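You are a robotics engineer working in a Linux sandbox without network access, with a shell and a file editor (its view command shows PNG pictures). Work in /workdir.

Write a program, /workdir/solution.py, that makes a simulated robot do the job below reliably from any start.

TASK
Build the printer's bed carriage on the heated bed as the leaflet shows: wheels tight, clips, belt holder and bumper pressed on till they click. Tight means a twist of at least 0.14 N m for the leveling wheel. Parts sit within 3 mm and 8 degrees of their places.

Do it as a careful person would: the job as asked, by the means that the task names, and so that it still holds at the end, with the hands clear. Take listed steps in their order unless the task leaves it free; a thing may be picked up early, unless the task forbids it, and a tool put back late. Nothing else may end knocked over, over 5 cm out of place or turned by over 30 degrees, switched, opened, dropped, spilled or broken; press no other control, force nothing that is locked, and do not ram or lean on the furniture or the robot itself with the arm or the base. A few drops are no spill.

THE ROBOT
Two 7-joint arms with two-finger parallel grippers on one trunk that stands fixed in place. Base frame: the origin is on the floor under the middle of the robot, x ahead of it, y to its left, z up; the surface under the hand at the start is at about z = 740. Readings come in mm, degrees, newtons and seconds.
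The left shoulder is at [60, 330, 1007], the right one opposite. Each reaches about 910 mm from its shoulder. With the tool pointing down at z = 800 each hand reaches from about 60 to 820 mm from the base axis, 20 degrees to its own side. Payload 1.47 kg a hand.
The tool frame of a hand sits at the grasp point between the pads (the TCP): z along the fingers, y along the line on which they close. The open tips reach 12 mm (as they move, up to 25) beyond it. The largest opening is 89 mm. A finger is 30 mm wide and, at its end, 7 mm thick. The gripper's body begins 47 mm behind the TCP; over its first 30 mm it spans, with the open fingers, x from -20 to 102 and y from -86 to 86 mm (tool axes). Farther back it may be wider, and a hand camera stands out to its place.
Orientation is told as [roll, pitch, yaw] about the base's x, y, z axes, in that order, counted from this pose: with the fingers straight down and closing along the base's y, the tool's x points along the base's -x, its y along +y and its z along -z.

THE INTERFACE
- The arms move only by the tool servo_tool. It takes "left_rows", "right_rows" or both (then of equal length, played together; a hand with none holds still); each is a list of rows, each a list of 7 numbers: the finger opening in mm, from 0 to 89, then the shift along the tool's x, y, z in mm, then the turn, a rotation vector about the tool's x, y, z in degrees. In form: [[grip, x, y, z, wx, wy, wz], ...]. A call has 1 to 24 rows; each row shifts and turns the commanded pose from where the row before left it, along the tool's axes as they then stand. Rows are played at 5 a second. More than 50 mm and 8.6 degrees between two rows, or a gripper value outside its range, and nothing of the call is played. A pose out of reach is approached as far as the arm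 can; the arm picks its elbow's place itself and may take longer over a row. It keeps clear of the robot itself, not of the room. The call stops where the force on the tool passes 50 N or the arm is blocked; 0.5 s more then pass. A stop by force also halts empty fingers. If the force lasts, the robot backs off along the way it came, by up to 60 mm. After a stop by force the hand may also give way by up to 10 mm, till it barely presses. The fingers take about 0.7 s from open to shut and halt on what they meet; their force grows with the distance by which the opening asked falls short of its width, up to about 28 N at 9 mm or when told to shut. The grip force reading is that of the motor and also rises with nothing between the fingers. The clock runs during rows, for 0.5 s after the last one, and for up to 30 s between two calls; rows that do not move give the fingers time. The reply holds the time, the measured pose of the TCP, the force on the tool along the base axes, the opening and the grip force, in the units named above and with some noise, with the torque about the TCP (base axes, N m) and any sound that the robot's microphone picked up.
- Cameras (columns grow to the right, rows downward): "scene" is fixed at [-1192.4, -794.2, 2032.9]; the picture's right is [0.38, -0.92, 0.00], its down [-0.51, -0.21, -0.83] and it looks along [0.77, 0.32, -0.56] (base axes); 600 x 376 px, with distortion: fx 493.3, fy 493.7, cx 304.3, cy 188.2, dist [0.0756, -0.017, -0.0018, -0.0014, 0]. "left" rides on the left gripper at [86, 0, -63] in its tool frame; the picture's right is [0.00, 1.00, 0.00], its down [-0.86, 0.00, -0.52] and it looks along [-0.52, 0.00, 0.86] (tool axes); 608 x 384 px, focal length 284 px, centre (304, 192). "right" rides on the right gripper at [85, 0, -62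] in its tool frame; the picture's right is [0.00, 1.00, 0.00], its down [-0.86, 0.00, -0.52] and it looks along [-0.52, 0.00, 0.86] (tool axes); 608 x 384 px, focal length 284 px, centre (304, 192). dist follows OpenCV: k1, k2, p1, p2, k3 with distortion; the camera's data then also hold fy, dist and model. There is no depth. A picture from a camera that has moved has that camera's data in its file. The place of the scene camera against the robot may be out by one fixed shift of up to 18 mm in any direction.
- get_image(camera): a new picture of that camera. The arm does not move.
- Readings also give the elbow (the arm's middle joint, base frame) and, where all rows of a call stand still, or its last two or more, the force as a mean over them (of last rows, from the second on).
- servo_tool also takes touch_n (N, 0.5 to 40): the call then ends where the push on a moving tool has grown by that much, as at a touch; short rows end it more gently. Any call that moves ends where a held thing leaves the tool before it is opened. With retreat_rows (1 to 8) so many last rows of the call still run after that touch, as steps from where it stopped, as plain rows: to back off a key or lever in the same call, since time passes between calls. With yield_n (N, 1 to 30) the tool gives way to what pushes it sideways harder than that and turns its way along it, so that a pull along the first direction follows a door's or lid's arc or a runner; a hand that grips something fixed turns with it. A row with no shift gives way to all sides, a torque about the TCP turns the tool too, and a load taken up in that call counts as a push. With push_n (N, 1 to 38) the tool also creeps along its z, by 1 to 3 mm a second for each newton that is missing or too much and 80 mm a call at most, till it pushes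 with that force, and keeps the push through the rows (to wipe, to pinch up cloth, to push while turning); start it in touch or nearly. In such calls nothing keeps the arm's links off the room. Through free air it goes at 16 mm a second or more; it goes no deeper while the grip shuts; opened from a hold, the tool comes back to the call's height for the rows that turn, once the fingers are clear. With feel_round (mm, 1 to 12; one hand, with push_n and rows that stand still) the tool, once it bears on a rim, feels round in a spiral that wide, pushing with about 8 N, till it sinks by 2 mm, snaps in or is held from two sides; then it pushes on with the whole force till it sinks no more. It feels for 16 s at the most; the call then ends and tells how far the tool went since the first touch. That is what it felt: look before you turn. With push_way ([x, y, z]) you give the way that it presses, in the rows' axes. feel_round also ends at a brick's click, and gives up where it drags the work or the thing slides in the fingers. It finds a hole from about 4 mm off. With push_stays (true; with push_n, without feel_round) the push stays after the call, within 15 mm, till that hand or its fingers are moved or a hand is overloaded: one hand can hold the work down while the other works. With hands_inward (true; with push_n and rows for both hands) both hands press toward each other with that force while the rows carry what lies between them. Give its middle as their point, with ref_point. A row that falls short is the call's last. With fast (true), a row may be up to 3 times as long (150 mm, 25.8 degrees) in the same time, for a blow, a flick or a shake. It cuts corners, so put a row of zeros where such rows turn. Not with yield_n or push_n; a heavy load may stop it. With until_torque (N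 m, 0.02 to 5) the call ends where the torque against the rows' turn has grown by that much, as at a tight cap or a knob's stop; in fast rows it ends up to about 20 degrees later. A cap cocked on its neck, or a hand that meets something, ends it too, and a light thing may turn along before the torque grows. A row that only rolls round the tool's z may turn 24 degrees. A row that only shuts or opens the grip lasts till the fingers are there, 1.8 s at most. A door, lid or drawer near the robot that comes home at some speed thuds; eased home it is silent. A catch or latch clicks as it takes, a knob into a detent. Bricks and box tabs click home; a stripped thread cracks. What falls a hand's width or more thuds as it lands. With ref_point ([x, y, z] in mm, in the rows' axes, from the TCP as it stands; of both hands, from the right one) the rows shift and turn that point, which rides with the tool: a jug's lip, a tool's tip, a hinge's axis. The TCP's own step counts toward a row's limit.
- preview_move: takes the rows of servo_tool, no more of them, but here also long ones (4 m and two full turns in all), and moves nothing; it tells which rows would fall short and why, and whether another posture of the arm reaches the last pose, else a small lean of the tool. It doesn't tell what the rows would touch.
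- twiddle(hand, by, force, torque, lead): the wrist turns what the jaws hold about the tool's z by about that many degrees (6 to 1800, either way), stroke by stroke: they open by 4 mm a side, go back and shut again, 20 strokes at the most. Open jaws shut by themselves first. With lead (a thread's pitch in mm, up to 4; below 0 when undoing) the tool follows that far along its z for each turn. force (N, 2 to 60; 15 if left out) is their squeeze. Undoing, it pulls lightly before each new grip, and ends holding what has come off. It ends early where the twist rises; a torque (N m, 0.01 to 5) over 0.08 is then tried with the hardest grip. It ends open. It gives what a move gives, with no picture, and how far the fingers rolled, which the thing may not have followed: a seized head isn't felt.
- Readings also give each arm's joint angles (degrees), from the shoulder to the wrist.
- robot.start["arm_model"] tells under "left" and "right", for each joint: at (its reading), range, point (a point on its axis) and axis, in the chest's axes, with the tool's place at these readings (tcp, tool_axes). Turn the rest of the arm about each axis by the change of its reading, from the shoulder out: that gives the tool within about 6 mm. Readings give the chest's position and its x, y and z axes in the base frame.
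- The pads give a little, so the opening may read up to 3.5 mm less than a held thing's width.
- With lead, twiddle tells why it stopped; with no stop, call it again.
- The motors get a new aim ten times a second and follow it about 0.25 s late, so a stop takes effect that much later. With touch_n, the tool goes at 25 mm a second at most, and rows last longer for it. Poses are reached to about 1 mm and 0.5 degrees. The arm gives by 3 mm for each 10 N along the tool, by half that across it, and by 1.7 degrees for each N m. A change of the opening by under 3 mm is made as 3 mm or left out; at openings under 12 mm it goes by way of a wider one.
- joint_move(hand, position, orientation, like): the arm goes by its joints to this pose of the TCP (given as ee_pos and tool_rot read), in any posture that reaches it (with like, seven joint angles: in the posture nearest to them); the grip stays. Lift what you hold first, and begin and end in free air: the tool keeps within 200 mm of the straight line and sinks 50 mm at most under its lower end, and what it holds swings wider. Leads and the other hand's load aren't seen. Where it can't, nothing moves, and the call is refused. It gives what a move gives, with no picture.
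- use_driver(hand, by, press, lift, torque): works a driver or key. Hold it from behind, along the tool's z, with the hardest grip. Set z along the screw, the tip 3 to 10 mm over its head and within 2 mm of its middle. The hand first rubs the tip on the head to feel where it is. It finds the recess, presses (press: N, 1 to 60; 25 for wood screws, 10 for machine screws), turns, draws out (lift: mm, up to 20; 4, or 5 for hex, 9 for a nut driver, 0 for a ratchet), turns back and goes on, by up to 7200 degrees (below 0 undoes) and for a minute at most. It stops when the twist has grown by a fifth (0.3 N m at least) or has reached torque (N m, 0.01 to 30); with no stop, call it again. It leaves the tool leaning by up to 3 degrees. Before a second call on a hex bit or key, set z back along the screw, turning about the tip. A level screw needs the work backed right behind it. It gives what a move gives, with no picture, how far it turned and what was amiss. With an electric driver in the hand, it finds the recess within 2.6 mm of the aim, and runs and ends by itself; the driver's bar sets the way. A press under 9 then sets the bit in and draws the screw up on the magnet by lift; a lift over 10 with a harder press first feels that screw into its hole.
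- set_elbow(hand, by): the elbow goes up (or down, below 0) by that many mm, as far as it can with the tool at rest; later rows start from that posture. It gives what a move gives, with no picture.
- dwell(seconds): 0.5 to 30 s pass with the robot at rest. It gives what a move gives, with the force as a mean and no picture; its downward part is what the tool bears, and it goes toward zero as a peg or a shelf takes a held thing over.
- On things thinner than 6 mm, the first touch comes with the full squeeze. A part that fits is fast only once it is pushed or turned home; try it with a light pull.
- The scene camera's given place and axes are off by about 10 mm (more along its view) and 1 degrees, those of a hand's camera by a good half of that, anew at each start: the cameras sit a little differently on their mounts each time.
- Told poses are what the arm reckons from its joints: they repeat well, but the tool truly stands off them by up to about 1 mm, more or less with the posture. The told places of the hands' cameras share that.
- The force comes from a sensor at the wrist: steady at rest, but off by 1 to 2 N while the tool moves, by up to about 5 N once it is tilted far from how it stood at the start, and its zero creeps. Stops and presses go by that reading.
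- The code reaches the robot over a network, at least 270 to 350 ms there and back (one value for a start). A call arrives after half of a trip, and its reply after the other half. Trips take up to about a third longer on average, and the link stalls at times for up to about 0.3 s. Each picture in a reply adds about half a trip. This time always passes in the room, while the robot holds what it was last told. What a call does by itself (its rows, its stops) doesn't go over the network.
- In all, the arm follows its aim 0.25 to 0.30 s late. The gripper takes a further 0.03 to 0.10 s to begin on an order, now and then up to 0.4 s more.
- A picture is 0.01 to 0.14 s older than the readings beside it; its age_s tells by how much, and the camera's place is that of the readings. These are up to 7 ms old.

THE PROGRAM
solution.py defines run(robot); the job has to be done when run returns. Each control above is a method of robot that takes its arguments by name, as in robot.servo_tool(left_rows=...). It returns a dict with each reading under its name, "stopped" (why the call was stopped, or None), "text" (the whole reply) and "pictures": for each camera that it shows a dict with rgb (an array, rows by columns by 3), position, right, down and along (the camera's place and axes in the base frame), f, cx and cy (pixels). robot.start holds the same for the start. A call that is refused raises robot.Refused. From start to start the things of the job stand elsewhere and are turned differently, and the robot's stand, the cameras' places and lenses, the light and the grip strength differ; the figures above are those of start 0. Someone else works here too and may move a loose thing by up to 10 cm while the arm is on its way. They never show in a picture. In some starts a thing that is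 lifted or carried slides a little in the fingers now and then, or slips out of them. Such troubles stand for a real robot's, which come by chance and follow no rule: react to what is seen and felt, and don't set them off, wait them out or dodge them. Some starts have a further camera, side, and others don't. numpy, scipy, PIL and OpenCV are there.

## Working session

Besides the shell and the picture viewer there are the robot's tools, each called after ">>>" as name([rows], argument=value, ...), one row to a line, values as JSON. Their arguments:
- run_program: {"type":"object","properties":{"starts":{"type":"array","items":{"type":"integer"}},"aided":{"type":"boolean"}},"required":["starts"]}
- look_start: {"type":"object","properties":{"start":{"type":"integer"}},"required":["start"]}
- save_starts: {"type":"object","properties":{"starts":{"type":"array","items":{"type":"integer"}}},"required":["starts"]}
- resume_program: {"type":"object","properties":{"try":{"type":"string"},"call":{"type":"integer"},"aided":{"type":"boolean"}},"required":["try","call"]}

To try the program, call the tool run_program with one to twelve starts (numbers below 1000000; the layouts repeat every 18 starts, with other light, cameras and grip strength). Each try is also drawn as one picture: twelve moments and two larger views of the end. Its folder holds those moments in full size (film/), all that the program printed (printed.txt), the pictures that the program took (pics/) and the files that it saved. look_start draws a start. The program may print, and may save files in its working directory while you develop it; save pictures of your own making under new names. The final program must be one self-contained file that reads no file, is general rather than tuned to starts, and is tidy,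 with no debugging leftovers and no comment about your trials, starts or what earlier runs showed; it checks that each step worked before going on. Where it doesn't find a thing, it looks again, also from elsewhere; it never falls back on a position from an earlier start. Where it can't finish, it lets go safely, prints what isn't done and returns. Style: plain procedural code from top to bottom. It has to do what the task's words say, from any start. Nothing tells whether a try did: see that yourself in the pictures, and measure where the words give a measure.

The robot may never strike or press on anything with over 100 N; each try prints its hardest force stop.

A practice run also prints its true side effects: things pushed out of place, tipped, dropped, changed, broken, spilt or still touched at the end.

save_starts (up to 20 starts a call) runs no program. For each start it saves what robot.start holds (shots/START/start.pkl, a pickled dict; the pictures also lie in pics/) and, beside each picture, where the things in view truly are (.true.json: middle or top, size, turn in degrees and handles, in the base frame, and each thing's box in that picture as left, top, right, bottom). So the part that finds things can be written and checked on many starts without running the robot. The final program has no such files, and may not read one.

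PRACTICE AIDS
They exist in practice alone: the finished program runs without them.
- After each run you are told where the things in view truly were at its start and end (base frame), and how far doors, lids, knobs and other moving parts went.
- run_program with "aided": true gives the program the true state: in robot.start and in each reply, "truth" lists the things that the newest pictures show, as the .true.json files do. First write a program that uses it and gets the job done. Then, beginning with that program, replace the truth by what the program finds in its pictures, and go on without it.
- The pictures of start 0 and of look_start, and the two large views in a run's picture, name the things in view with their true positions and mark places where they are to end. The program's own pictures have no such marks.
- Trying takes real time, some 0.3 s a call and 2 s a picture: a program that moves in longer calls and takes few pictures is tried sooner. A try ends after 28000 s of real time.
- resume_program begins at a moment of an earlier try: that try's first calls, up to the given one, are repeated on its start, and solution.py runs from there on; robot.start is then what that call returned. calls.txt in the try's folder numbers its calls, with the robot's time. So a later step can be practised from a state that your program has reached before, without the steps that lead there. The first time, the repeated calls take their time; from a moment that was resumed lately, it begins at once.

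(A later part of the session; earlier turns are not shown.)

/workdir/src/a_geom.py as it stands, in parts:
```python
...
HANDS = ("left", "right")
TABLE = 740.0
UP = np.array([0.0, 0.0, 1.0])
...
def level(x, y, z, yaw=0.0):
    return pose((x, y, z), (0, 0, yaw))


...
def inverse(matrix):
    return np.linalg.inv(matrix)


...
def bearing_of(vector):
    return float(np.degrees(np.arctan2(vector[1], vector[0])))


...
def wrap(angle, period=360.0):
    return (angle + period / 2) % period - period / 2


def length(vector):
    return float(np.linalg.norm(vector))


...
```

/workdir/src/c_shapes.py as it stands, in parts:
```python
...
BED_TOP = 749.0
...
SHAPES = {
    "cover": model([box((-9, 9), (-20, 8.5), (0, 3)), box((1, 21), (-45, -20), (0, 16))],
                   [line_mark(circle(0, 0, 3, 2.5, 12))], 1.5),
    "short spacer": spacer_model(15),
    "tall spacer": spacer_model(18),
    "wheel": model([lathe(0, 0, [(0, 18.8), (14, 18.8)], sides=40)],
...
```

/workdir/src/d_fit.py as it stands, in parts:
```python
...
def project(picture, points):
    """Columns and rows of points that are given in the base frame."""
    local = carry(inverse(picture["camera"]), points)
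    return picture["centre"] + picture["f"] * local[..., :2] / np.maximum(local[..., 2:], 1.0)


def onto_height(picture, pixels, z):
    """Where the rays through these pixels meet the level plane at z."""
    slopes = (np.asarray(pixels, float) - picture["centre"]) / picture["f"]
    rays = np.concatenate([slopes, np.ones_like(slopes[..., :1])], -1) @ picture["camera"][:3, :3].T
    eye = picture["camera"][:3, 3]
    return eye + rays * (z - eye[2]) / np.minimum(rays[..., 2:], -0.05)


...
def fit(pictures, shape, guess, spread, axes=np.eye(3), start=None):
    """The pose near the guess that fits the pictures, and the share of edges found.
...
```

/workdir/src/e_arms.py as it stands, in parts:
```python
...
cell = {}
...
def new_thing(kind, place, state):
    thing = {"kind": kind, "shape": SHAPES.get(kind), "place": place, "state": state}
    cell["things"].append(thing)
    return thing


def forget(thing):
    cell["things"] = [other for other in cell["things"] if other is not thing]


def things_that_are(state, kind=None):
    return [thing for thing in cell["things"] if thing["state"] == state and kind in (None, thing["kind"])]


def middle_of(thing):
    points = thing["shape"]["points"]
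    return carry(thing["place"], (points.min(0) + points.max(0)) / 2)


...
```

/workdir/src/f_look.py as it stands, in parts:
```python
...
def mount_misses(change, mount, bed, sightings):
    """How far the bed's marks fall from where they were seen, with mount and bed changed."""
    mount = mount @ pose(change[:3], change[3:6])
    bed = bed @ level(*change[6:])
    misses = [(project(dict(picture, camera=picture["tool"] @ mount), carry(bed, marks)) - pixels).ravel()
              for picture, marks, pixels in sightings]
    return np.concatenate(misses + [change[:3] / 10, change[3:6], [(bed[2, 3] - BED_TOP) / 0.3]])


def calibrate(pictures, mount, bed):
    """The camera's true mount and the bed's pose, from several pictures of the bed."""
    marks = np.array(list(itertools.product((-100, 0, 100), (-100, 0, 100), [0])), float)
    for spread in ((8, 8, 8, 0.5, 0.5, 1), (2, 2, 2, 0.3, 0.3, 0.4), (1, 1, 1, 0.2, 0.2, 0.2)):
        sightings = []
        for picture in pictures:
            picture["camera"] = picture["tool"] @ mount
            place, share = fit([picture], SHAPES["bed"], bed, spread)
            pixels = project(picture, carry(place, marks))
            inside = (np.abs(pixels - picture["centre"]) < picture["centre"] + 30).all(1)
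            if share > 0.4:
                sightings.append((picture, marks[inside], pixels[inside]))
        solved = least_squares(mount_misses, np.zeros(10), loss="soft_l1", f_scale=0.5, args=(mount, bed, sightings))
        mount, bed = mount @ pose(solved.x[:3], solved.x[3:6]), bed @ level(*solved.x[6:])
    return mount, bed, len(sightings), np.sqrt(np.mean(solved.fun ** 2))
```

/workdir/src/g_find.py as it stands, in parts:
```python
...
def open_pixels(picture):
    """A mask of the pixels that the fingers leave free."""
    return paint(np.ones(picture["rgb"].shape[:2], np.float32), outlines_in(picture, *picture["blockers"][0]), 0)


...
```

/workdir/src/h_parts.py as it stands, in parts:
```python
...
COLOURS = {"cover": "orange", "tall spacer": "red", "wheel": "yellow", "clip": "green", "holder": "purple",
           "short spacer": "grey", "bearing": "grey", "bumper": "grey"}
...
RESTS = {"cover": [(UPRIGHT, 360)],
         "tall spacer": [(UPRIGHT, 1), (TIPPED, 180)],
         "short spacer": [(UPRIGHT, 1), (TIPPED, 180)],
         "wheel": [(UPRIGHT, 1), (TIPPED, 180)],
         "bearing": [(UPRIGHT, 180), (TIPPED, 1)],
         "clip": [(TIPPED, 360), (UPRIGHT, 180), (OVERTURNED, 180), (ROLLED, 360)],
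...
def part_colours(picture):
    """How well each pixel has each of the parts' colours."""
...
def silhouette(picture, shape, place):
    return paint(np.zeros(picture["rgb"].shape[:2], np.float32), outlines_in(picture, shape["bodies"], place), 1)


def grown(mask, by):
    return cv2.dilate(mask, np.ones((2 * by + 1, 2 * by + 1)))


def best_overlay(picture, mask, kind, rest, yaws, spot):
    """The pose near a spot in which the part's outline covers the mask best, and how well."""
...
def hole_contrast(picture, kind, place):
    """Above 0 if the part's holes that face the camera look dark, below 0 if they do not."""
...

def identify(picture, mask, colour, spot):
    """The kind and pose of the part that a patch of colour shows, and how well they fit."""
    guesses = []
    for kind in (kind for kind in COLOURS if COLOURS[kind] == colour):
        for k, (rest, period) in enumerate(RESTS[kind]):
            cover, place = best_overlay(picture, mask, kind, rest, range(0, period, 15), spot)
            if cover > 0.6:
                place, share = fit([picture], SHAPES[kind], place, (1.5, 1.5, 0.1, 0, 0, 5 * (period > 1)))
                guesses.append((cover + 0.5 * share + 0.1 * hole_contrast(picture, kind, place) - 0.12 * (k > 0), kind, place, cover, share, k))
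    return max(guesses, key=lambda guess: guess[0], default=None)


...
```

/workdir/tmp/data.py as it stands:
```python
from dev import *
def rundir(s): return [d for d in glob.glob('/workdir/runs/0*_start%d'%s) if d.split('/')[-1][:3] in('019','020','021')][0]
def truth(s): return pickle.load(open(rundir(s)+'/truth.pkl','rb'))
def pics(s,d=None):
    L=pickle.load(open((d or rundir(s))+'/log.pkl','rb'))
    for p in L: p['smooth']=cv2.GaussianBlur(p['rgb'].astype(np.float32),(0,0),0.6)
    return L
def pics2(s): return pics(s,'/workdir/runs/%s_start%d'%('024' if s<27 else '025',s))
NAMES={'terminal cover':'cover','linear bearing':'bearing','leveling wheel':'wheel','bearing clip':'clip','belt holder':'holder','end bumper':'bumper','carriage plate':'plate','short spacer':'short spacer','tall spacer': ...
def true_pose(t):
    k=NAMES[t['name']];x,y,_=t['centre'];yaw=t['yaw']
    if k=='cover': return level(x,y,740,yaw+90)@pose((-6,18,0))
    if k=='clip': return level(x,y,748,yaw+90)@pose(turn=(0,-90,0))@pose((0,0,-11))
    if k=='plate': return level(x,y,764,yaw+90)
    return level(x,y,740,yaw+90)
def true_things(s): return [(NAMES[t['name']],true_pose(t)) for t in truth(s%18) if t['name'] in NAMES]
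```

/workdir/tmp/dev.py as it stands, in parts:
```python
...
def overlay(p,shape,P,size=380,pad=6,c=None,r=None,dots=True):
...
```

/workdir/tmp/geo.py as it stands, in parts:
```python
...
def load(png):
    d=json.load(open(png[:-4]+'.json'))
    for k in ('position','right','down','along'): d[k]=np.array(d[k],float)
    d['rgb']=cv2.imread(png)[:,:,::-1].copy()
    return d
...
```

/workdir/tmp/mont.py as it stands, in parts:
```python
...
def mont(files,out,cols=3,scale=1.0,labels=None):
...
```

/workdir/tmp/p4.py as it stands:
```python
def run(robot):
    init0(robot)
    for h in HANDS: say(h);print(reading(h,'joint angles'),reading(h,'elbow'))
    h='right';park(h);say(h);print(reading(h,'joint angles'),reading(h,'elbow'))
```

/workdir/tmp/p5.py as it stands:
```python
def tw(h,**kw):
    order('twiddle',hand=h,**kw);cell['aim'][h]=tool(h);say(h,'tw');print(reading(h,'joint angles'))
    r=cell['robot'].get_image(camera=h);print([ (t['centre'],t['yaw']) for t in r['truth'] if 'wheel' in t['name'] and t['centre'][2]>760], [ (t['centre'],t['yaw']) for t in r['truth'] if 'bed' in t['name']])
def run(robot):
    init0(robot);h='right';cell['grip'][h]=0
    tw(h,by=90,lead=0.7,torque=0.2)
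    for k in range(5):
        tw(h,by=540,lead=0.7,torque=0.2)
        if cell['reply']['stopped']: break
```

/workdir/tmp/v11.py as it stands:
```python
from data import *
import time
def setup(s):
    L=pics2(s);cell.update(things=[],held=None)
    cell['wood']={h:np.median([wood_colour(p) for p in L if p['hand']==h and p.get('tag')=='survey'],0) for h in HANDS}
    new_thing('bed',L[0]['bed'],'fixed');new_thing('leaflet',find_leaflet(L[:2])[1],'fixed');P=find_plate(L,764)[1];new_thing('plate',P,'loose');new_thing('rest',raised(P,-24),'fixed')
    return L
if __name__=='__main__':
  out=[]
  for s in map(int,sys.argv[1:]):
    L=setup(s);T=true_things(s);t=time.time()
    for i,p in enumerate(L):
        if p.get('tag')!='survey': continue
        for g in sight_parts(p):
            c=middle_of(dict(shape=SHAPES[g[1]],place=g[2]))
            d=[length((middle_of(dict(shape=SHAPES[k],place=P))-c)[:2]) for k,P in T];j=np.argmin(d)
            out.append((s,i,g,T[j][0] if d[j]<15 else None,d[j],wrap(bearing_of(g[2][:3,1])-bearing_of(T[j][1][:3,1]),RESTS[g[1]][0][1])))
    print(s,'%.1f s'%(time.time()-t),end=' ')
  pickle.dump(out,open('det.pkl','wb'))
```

View /workdir/tmp/a.png

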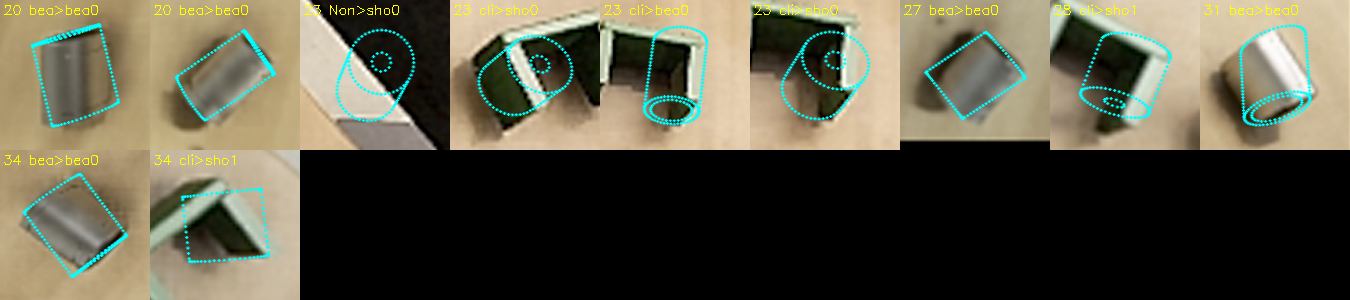

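```bash
cd /workdir && python3 - <<'E'
s=open('src/h_parts.py').read()
i=s.index('def identify(')
s=s[:i]+'''def identify(picture, mask, kinds, spot):
    """The score, kind and pose of the part that a patch of colour shows."""
    guesses = [(0.0, None, None)]
    for kind in kinds:
        for k, (rest, period) in enumerate(RESTS[kind]):
            for first in range(0, period, 60):
                cover, place = best_overlay(picture, mask, kind, rest, range(0, period, 15)[first // 15:][:4], spot)
                if cover > 0.6:
                    place, share = fit([picture], SHAPES[kind], place, (1.5, 1.5, 0.1, 0, 0, 5 * (period > 1)))
                    score = cover + 0.5 * share + 0.1 * hole_contrast(picture, kind, place) - 0.12 * (k > 0)
                    guesses.append((score, kind, place))
    return max(guesses, key=lambda guess: guess[0])


def loose_parts():
    return [thing for thing in things_that_are("loose") if thing["kind"] in COLOURS]


def table_pixels(picture):
    """A mask of the pixels in which a loose part can show."""
    free = open_pixels(picture)
    free[:3] = free[-3:] = free[:, :3] = free[:, -3:] = 0
    for thing in cell["things"]:
        if thing["kind"] != "rack" and not (thing["state"] == "loose" and thing["kind"] in COLOURS):
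            free *= 1 - grown(silhouette(picture, thing["shape"], thing["place"]), 2)
    return free


def share_of(mask, drawn):
    return float((mask * drawn).sum() / max(drawn.sum(), 1))


def patches_of(picture, mask):
    """The spots on the table where the mask has a patch of about a part's size."""
    solid = cv2.morphologyEx((mask > 0.5).astype(np.uint8), cv2.MORPH_OPEN, np.ones((3, 3)))
    _, _, sizes, centres = cv2.connectedComponentsWithStats(cv2.morphologyEx(solid, cv2.MORPH_CLOSE, np.ones((5, 5))))
    for size, centre in zip(sizes[1:, 4], centres[1:]):
        spot = onto_height(picture, centre, TABLE + 8) - 8 * UP
        sight = spot - picture["camera"][:3, 3]
        area = size * (sight @ picture["camera"][:3, 2] / picture["f"]) ** 2
        if 70 < area < 4000 and -sight[2] > 0.5 * length(sight):
            yield spot


def note_sighting(kind, place, quality):
    """Keep a sighting, unless something was seen better in the same place."""
    new = new_thing(kind, place, "loose")
    new["quality"] = quality
    rivals = [thing for thing in loose_parts() if length((middle_of(thing) - middle_of(new))[:2]) < 15]
    for thing in sorted(rivals, key=lambda thing: thing["quality"])[:-1]:
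        forget(thing)


def note_parts(picture):
    """Bring the list of loose parts up to date with a picture."""
    colours, free = part_colours(picture), table_pixels(picture)
    for thing in loose_parts():
        drawn = silhouette(picture, thing["shape"], thing["place"])
        if share_of(free, grown(drawn, 4)) > 0.99 and share_of(colours["wood"], drawn) > 0.75:
            forget(thing)
    for colour in sorted(set(COLOURS.values())):
        mask = colours[colour].astype(np.float32) * free
        for spot in patches_of(picture, mask):
            score, kind, place = identify(picture, mask, [kind for kind in COLOURS if COLOURS[kind] == colour], spot)
            if kind:
                drawn = silhouette(picture, SHAPES[kind], place)
                ring = (grown(drawn, 9) - grown(drawn, 3)) * free
                score -= 0.5 * (1 - share_of(colours["wood"], ring)) + 1.5 * (1 - share_of(free, grown(drawn, 1)))
                if score > 0.93:
                    note_sighting(kind, place, score - length(spot - picture["camera"][:3, 3]) / 1500)
'''
open('src/h_parts.py','w').write(s)
s=open('src/f_look.py').read()
s=s.replace("bed = bed @ level(*change[6:])","bed = bed @ level(*change[6:8], 0, change[8])")
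s=s.replace("change[3:6], [(bed[2, 3] - BED_TOP) / 0.3]])","change[3:6]])")
s=s.replace("np.zeros(10)","np.zeros(9)").replace("bed @ level(*solved.x[6:])","bed @ level(*solved.x[6:8], 0, solved.x[8])")
open('src/f_look.py','w').write(s)
E
cd tmp && cat > v14.py <<'E'
from v11 import *
import collections
WANT={'cover':1,'short spacer':1,'tall spacer':3,'wheel':4,'bearing':3,'clip':3,'bumper':1,'holder':1}
def recal(L):
    for h in HANDS:
        C=[p for p in L if p['hand']==h];m=inverse(C[0]['tool'])@C[0]['camera'];b=L[0]['bed'].copy();b[2,3]=749
        m,b,n,rms=calibrate(C[:7],m,b)
        for p in C: p['camera']=p['tool']@m
if __name__=='__main__':
  for s in map(int,sys.argv[1:]):
    L=setup(s);recal(L);T=true_things(s);t=time.time()
    for p in L[2:]: note_parts(p)
    n=collections.Counter(t['kind'] for t in loose_parts());errs=[];yw=[];bad=[]
    for k,P in T:
        if k=='plate': continue
        c=middle_of(dict(shape=SHAPES[k],place=P));th=min(loose_parts(),key=lambda t:length((middle_of(t)-c)[:2]));d=length((middle_of(th)-c)[:2])
        dy=abs(wrap(bearing_of(th['place'][:3,1])-bearing_of(P[:3,1]),RESTS[k][0][1]))
        if d>3 or th['kind']!=k or dy>6: bad.append((k,th['kind'],round(d,1),round(dy)))
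        else: errs.append(d)
    print(s,'%.0fs'%(time.time()-t),{k:n[k]-WANT[k] for k in WANT if n[k]!=WANT[k]},'err %.1f %.1f'%(np.median(errs),max(errs)),bad,'minq %.2f'%min(t['quality'] for t in loose_parts()))
E
(python3 v14.py $(seq 18 26) > o1 & python3 v14.py $(seq 27 35) > o2; wait; cat o1 o2)
```

```text
18 25s {} err 0.5 1.6 [('bearing', 'bearing', 3.7, 3)] minq 0.88
19 24s {} err 0.7 1.5 [] minq 0.90
20 17s {} err 1.7 2.5 [] minq 0.91
21 22s {} err 1.5 2.5 [] minq 0.93
22 21s {} err 0.6 1.7 [] minq 0.88
23 15s {'clip': -1} err 0.6 2.7 [('clip', 'clip', 73.2, 26)] minq 0.91
24 15s {} err 1.3 2.5 [] minq 0.95
25 20s {} err 0.6 1.1 [] minq 0.92
26 19s {} err 0.7 1.3 [('bearing', 'bearing', 4.5, 1)] minq 0.82
27 24s {} err 0.8 2.0 [] minq 0.95
28 19s {'bearing': 1} err 0.6 2.1 [] minq 0.74
29 16s {} err 0.8 1.8 [('bearing', 'bearing', 3.8, 0)] minq 0.91
30 20s {} err 0.8 1.7 [] minq 0.94
31 23s {'bumper': 1} err 0.6 1.5 [('bearing', 'bearing', 5.5, 0)] minq 0.69
32 20s {} err 1.0 1.8 [] minq 1.00
33 20s {'wheel': -1} err 0.7 1.9 [('wheel', 'clip', 176.5, 0)] minq 0.99
34 22s {} err 0.7 1.2 [] minq 0.87
35 22s {'bearing': -1, 'clip': -1} err 0.6 1.7 [('bearing', 'short spacer', 59.6, 6), ('clip', 'tall spacer', 65.9, 75)] minq 0.96
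```

```bash
cd /workdir/tmp && cat > v15.py <<'E'
from v14 import *
ims=[];lab=[]
for s,kinds in((23,['clip']),(33,['wheel']),(35,['bearing','clip']),(28,[]),(31,['bearing'])):
    L=setup(s);T=true_things(s)
    for p in L[2:]: note_parts(p)
    for k,P in T:
        if k not in kinds: continue
        c=middle_of(dict(shape=SHAPES[k],place=P));th=min(loose_parts(),key=lambda t:length((middle_of(t)-c)[:2]))
        if length((middle_of(th)-c)[:2])>4:
            print(s,k,c,L[0]['bed'][:2,3])
            for p in L[2:]:
                u=project(p,c)
                if (np.abs(u-p['centre'])<p['centre']).all(): ims.append(overlay(p,SHAPES[k],P,150,20,dots=False));lab.append('%d %s'%(s,k))
    for t in loose_parts():
        if t['quality']<0.8:
            print(s,t['kind'],middle_of(t),t['quality'])
            for p in L[2:]:
                u=project(p,middle_of(t))
                if (np.abs(u-p['centre'])<p['centre']).all(): ims.append(overlay(p,t['shape'],t['place'],150,20));lab.append('%d ?%s'%(s,t['kind']))
mont(ims,'a.png',9,1.0,lab)
E
python3 v15.py
```

```text
23 clip [ 261. -198.  748.] [442.46 100.2 ]
33 wheel [ 635. -488.  747.] [591.78  -0.52]
35 bearing [ 693.  -304.   747.5] [591.37 -50.92]
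35 clip [ 433. -298.  748.] [591.37 -50.92]
28 bearing [ 254.27 -685.51  747.51] 0.7423495
31 bearing [ 596.  -295.   747.5] [491.97 -50.41]
```

View /workdir/tmp/a.png

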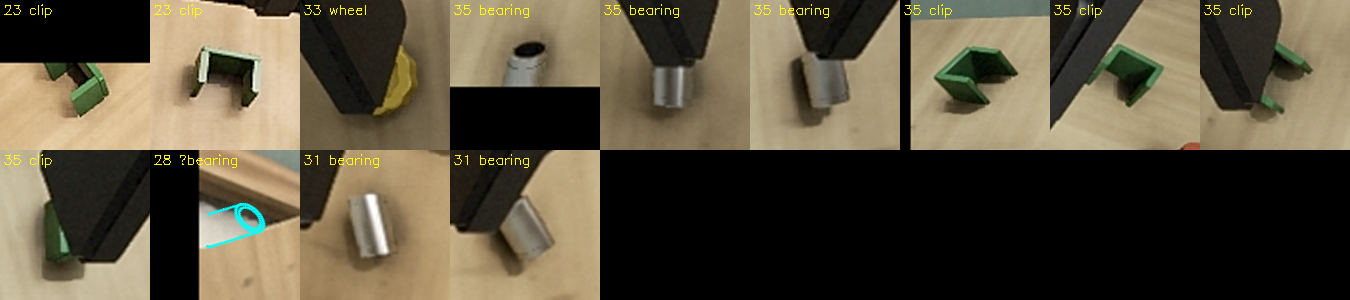

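```bash
cd /workdir/tmp && grep -h -A22 "def grab" old_probelib.py ../old/src2/*.py p4.py p5.py p6.py p7.py 2>/dev/null | head -60; ls ../old ../old/*; grep -l "def put" ../runs/*/*.py 2>/dev/null | tail -2; ls ../runs/018_start0
```

```text
../old:
src2

../old/src2:
a_geom.py
b_model.py
c_shapes.py
d_fit.py
e_arms.py
f_look.py
../runs/021_start17/solution.py
../runs/022_start0/solution.py
calls.txt
film
film.png
log.pkl
pics
printed.txt
solution.py
```

```bash
cd /workdir && tail -42 runs/018_start0/printed.txt | cut -c1-330 | tail -22
```

```text
   left [-0.04 -0.93  6.5 ]
feel l [355.2  -1.9 801.1] [-0.4, 0.2, 140.1] F [-1.0, 0.0, 1.1] T [0.02, -0.11, 0.0] w 16.0 27.8 t 472.8 | the left tool went since the first touch: [-1.7, -1.7, 0.1] stopped in row 2 (left hand): it sank and bears again, or is held from two sides; the commanded pose is now the measured one
push10 l [355.7  -2.  800.9] [-0.4, 0.3, 140.2] F [-3.6, 3.2, 9.6] T [0.08, 0.0, -0.01] w 16.0 27.5 t 474.9 |
push15 l [355.7  -2.1 801. ] [-0.4, 0.2, 140.2] F [-5.7, 5.5, 16.1] T [0.16, 0.06, 0.0] w 16.0 28.1 t 477.1 |
push20 l [355.4  -2.  800. ] [-0.4, 0.3, 140.2] F [-7.2, 7.0, 19.0] T [0.14, 0.06, 0.01] w 16.0 27.5 t 479.2 | heard: snap
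open l [355.4  -1.7 800. ] [-0.4, 0.3, 140.2] F [-0.9, 0.1, 0.9] T [-0.02, -0.11, 0.01] w 29.9 0.1 t 481.3 |
   truth [([356.0, -1.0, 780.0], 84.0, 0)]
holder seen [405.98 400.07 740.06] 6.7 0.66
grip l [406.1 399.6 769.6] [-0.1, 0.0, -173.6] F [-0.9, 0.3, 0.9] T [-0.05, -0.12, 0.0] w 29.9 28.3 t 496.6 |
held [-0.06 -0.42 29.54] [-0.12 -0.09 29.33] [-0.06 -2.11 -0.18] 0.69
holder above [-1.28  0.91  8.3 ] [ 0.27 -1.09 -0.53] 0.52
holder in l [441.6  -0.  807.4] [-0.3, -0.4, 179.5] F [-1.0, 0.2, 1.3] T [0.0, -0.11, 0.0] w 29.9 27.7 t 510.7 | stopped in row 5 (left hand): the force on the tool changed by as much as was asked; the commanded pose now lies on the row's line, as far along as the tool got
   left [-0.17  0.88  6.86]
feel l [439.8  -1.8 801.8] [0.0, 0.1, 179.6] F [-0.3, 0.7, 2.2] T [-0.05, -0.12, 0.0] w 29.9 27.7 t 516.0 | the left tool went since the first touch: [-2.0, -1.6, -5.7] stopped in row 2 (left hand): it sank and bears again, or is held from two sides; the commanded pose is now the measured one
push10 l [440.5  -2.4 801.9] [0.0, 0.1, 179.6] F [-3.6, 3.2, 9.2] T [0.04, -0.06, 0.01] w 29.9 28.0 t 518.2 |
push15 l [440.6  -2.5 801.8] [0.0, 0.2, 179.7] F [-4.6, 5.5, 14.7] T [0.08, -0.05, 0.0] w 29.9 28.3 t 520.3 |
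push20 l [440.7  -2.4 801.7] [0.1, 0.3, 179.7] F [-5.6, 5.8, 19.6] T [0.11, 0.0, 0.01] w 29.9 28.6 t 522.4 |
push25 l [440.9  -2.4 801.6] [0.1, 0.3, 179.7] F [-7.3, 7.3, 23.7] T [0.16, 0.05, 0.03] w 29.9 27.4 t 524.5 |
push30 l [441.4  -2.5 801. ] [0.1, 0.4, 179.7] F [-9.5, 9.2, 29.3] T [0.19, 0.05, 0.04] w 29.9 27.6 t 526.5 |
push38 l [442.3  -2.2 796.1] [0.1, 0.2, 179.8] F [-12.1, 12.9, 39.4] T [0.3, 0.25, 0.03] w 29.9 27.5 t 528.7 | heard: snap
open l [441.7  -0.6 795.6] [-0.1, 0.1, 179.8] F [-0.6, 2.2, 0.2] T [0.03, -0.12, 0.02] w 44.0 0.0 t 530.9 |
   truth [([441.0, -1.0, 782.0], 90.0, 0)]
```

```bash
cd /workdir && grep -A42 "def grab" runs/018_start0/solution.py | cut -c1-260 | head -48; grep -A30 "^def run" runs/017_start0/solution.py | cut -c1-240 | head -24
```

```text
def grab(h,P,G,w,shape,tag,spread=(2,2,.3,0,0,0)):
    T=P@G
    trav(h,raised(T,45),grip=w+14)
    P,s=fit([pic(h,tag+' table')],shape,P,spread);print(tag,'seen',P[:3,3],round(bearing_of(P[:3,0]),1),round(s,2));T=P@G
    move(h,raised(T,12));move(h,T,stride=5);settle(h,T,0.3,3)
    set_grip(h,0);say(h,'grip');H=inverse(tool(h))@P
    move(h,raised(T,60))
    Q,s=fit([pic(h,tag+' held')],shape,tool(h)@H,(1,.5,.3,.5,2,.5),tool(h)[:3,:3]);H2=inverse(tool(h))@Q
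    print('held',H[:3,3],H2[:3,3],turn_of(inverse(H)@H2),round(s,2))
    return H,H2
def put(h,H,T,depth,shape,tag,push=6,feel=4,w=None,over=40):
    G=T@inverse(H)
    trav(h,raised(G,depth+3));settle(h,raised(G,depth+2),0.3,2);p=pic(h,tag+' above')
    Q,s2=fit([p],shape,tool(h)@H,(1,.5,.3,.5,2,.5),tool(h)[:3,:3]);print(tag,'above',Q[:3,3]-T[:3,3],turn_of(Q@inverse(T)),round(s2,2))
    if feel: still(h,push_n=push,feel_round=feel)
    else: move(h,raised(G,-2),touch_n=push,stride=1)
    say(h,tag+' in');print('   left',(tool(h)@H)[:3,3]-T[:3,3]);pic(h,tag+' in')
    if w:
        set_grip(h,w);move(h,raised(cell['aim'][h],over))
        Q,s2=fit([pic(h,tag+' done')],shape,T,(1,1,1,2,2,2));print(tag,'done',Q[:3,3]-T[:3,3],turn_of(Q@inverse(T)),round(s2,2))

def trav(h,g,**kw):
    ok=travel(h,g,**kw)
    if not ok: say(h,'TRAVEL FAILED');print(reading(h,'joint angles'));dump();raise SystemExit
_order=order
def order(c,**kw):
    if c=='joint_move': q=reading(kw['hand'],'joint angles');t=cell['reply']['clock']
    r=_order(c,**kw)
    if c=='joint_move' and VERB: print('  jm',np.round(q),np.round(reading(kw['hand'],'joint angles')),'%.1fs'%(r['clock']-t),(tool(kw['hand'])[:3,3]-kw['position']))
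    return r
VERB=True
VERB=False
def tr(h,name):
    r=cell['robot'].get_image(camera=h);print('   truth',[ (t['centre'],t['yaw'],t['tilt']) for t in r['truth'] if name in t['name'] and t['centre'][2]>760])
def roll(h,by,g,dz=0,**kw):
    n=int(np.ceil(abs(by)/23));order('servo_tool',**{h+'_rows':[[g,0,0,0,0,0,0]]+[[g,0,0,dz/n,0,0,by/n]]*n},**kw)
def run(robot):
    init0(robot);h='right';cell['grip'][h]=0;bed=level(441.5,-.3,749);PL=bed@level(0,0,22)
    still(h,6,yield_n=1);say(h,'yield')
    set_grip(h,50);say(h,'open')
    roll(h,-100,50);say(h,'back');tr(h,'wheel')
    for k in range(12):
        roll(h,200,0,until_torque=0.1);st=cell['reply']['stopped'];say(h,'stroke')
def run(robot):
    init0(robot);h='right';cell['grip'][h]=0;bed=level(441.5,-.3,749);PL=bed@level(0,0,22)
    set_grip(h,50);say(h,'open')
    roll(h,-100,50);say(h,'back');tr(h,'wheel')
    for k in range(12):
        roll(h,200,0,until_torque=0.2);st=cell['reply']['stopped'];say(h,'stroke');tr(h,'wheel')
        if st: break
        roll(h,-200,50);tr(h,'wheel')
    print(reading(h,'joint angles'))
    if st:
      for t in(0.1,0.1,0.1,0.1,0.1,0.1,.1,.1):
        order('servo_tool',right_rows=[[0,0,0,0,0,0,1]]*20,until_torque=t);say(h,'more')
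        if 'crack' in cell['reply']['text']: break
    cell['aim'][h]=tool(h);set_grip(h,50);move(h,raised(tool(h),40));tr(h,'wheel')
    park(h);h='left'
    H,H2=grab(h,level(264,46,740),hand_pose((0,0,29),-40),16,SHAPES['bumper'],'bumper')
    T=PL@level(-85,0,0)
    put(h,H2,T,8,SHAPES['bumper'],'bumper',push=4,feel=0);tr(h,'bumper')
    still(h,push_n=30,feel_round=4);say(h,'feel');print((tool(h)@H2)[:3,3]-T[:3,3]);tr(h,'bumper')
    set_grip(h,30);move(h,raised(tool(h),50));pic(h,'bumper done');tr(h,'bumper')
    H,H2=grab(h,level(406,400,740,7),hand_pose((0,0,29),0),30,SHAPES['holder'],'holder',(2,2,.3,0,0,3))
    T=PL
    put(h,H2,T,6,SHAPES['holder'],'holder',push=4,feel=0);tr(h,'holder')
    still(h,push_n=30,feel_round=4);say(h,'feel');print((tool(h)@H2)[:3,3]-T[:3,3]);tr(h,'holder')
```

```bash
cd /workdir/tmp && python3 - <<'E'
from data import *
import json
seen={}
for f in glob.glob('/workdir/shots/*/pics/*.true.json')+glob.glob('/workdir/start0/pics/*.true.json'):
    d=json.load(open(f))
    for t in (d if isinstance(d,list) else d.get('things',[])):
        seen.setdefault(t['name'],t)
for s in range(1,18):
    for t in truth(s): seen.setdefault(t['name'],t)
for k,t in seen.items(): print({a:b for a,b in t.items() if a in('name','size','centre','top')})
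L=pics2(27);mont([p['rgb'][:,:,::-1].copy() for p in L[:2]+[L[8],L[16]]],'a.png',2,1.0)
E
```

```text
{'name': 'terminal cover', 'centre': [533.0, 405.0, 748.0], 'size': [54.0, 30.0, 16.0]}
{'name': 'short spacer', 'centre': [762.0, -407.0, 747.0], 'size': [16.0, 16.0, 15.0]}
{'name': 'tall spacer', 'centre': [444.0, 52.0, 749.0], 'size': [16.0, 16.0, 18.0]}
{'name': 'carriage plate', 'centre': [696.0, 352.0, 770.0], 'size': [194.0, 192.0, 12.0]}
{'name': 'linear bearing', 'centre': [430.0, 177.0, 747.0], 'size': [15.0, 24.0, 15.0]}
{'name': 'leveling wheel', 'centre': [445.0, -236.0, 747.0], 'size': [39.0, 39.0, 14.0]}
{'name': 'bearing clip', 'centre': [476.0, -70.0, 748.0], 'size': [30.0, 16.0, 22.0]}
{'name': 'end bumper', 'centre': [264.0, 46.0, 749.0], 'size': [16.0, 16.0, 18.0]}
{'name': 'heated bed', 'centre': [442.0, 0.0, 761.0], 'size': [220.0, 220.0, 32.0]}
{'name': 'belt holder', 'centre': [439.0, 384.0, 750.0], 'size': [30.0, 18.0, 21.0]}
{'name': 'bearing rack', 'centre': [562.0, -150.0, 744.0], 'size': [170.0, 40.0, 8.0]}
```

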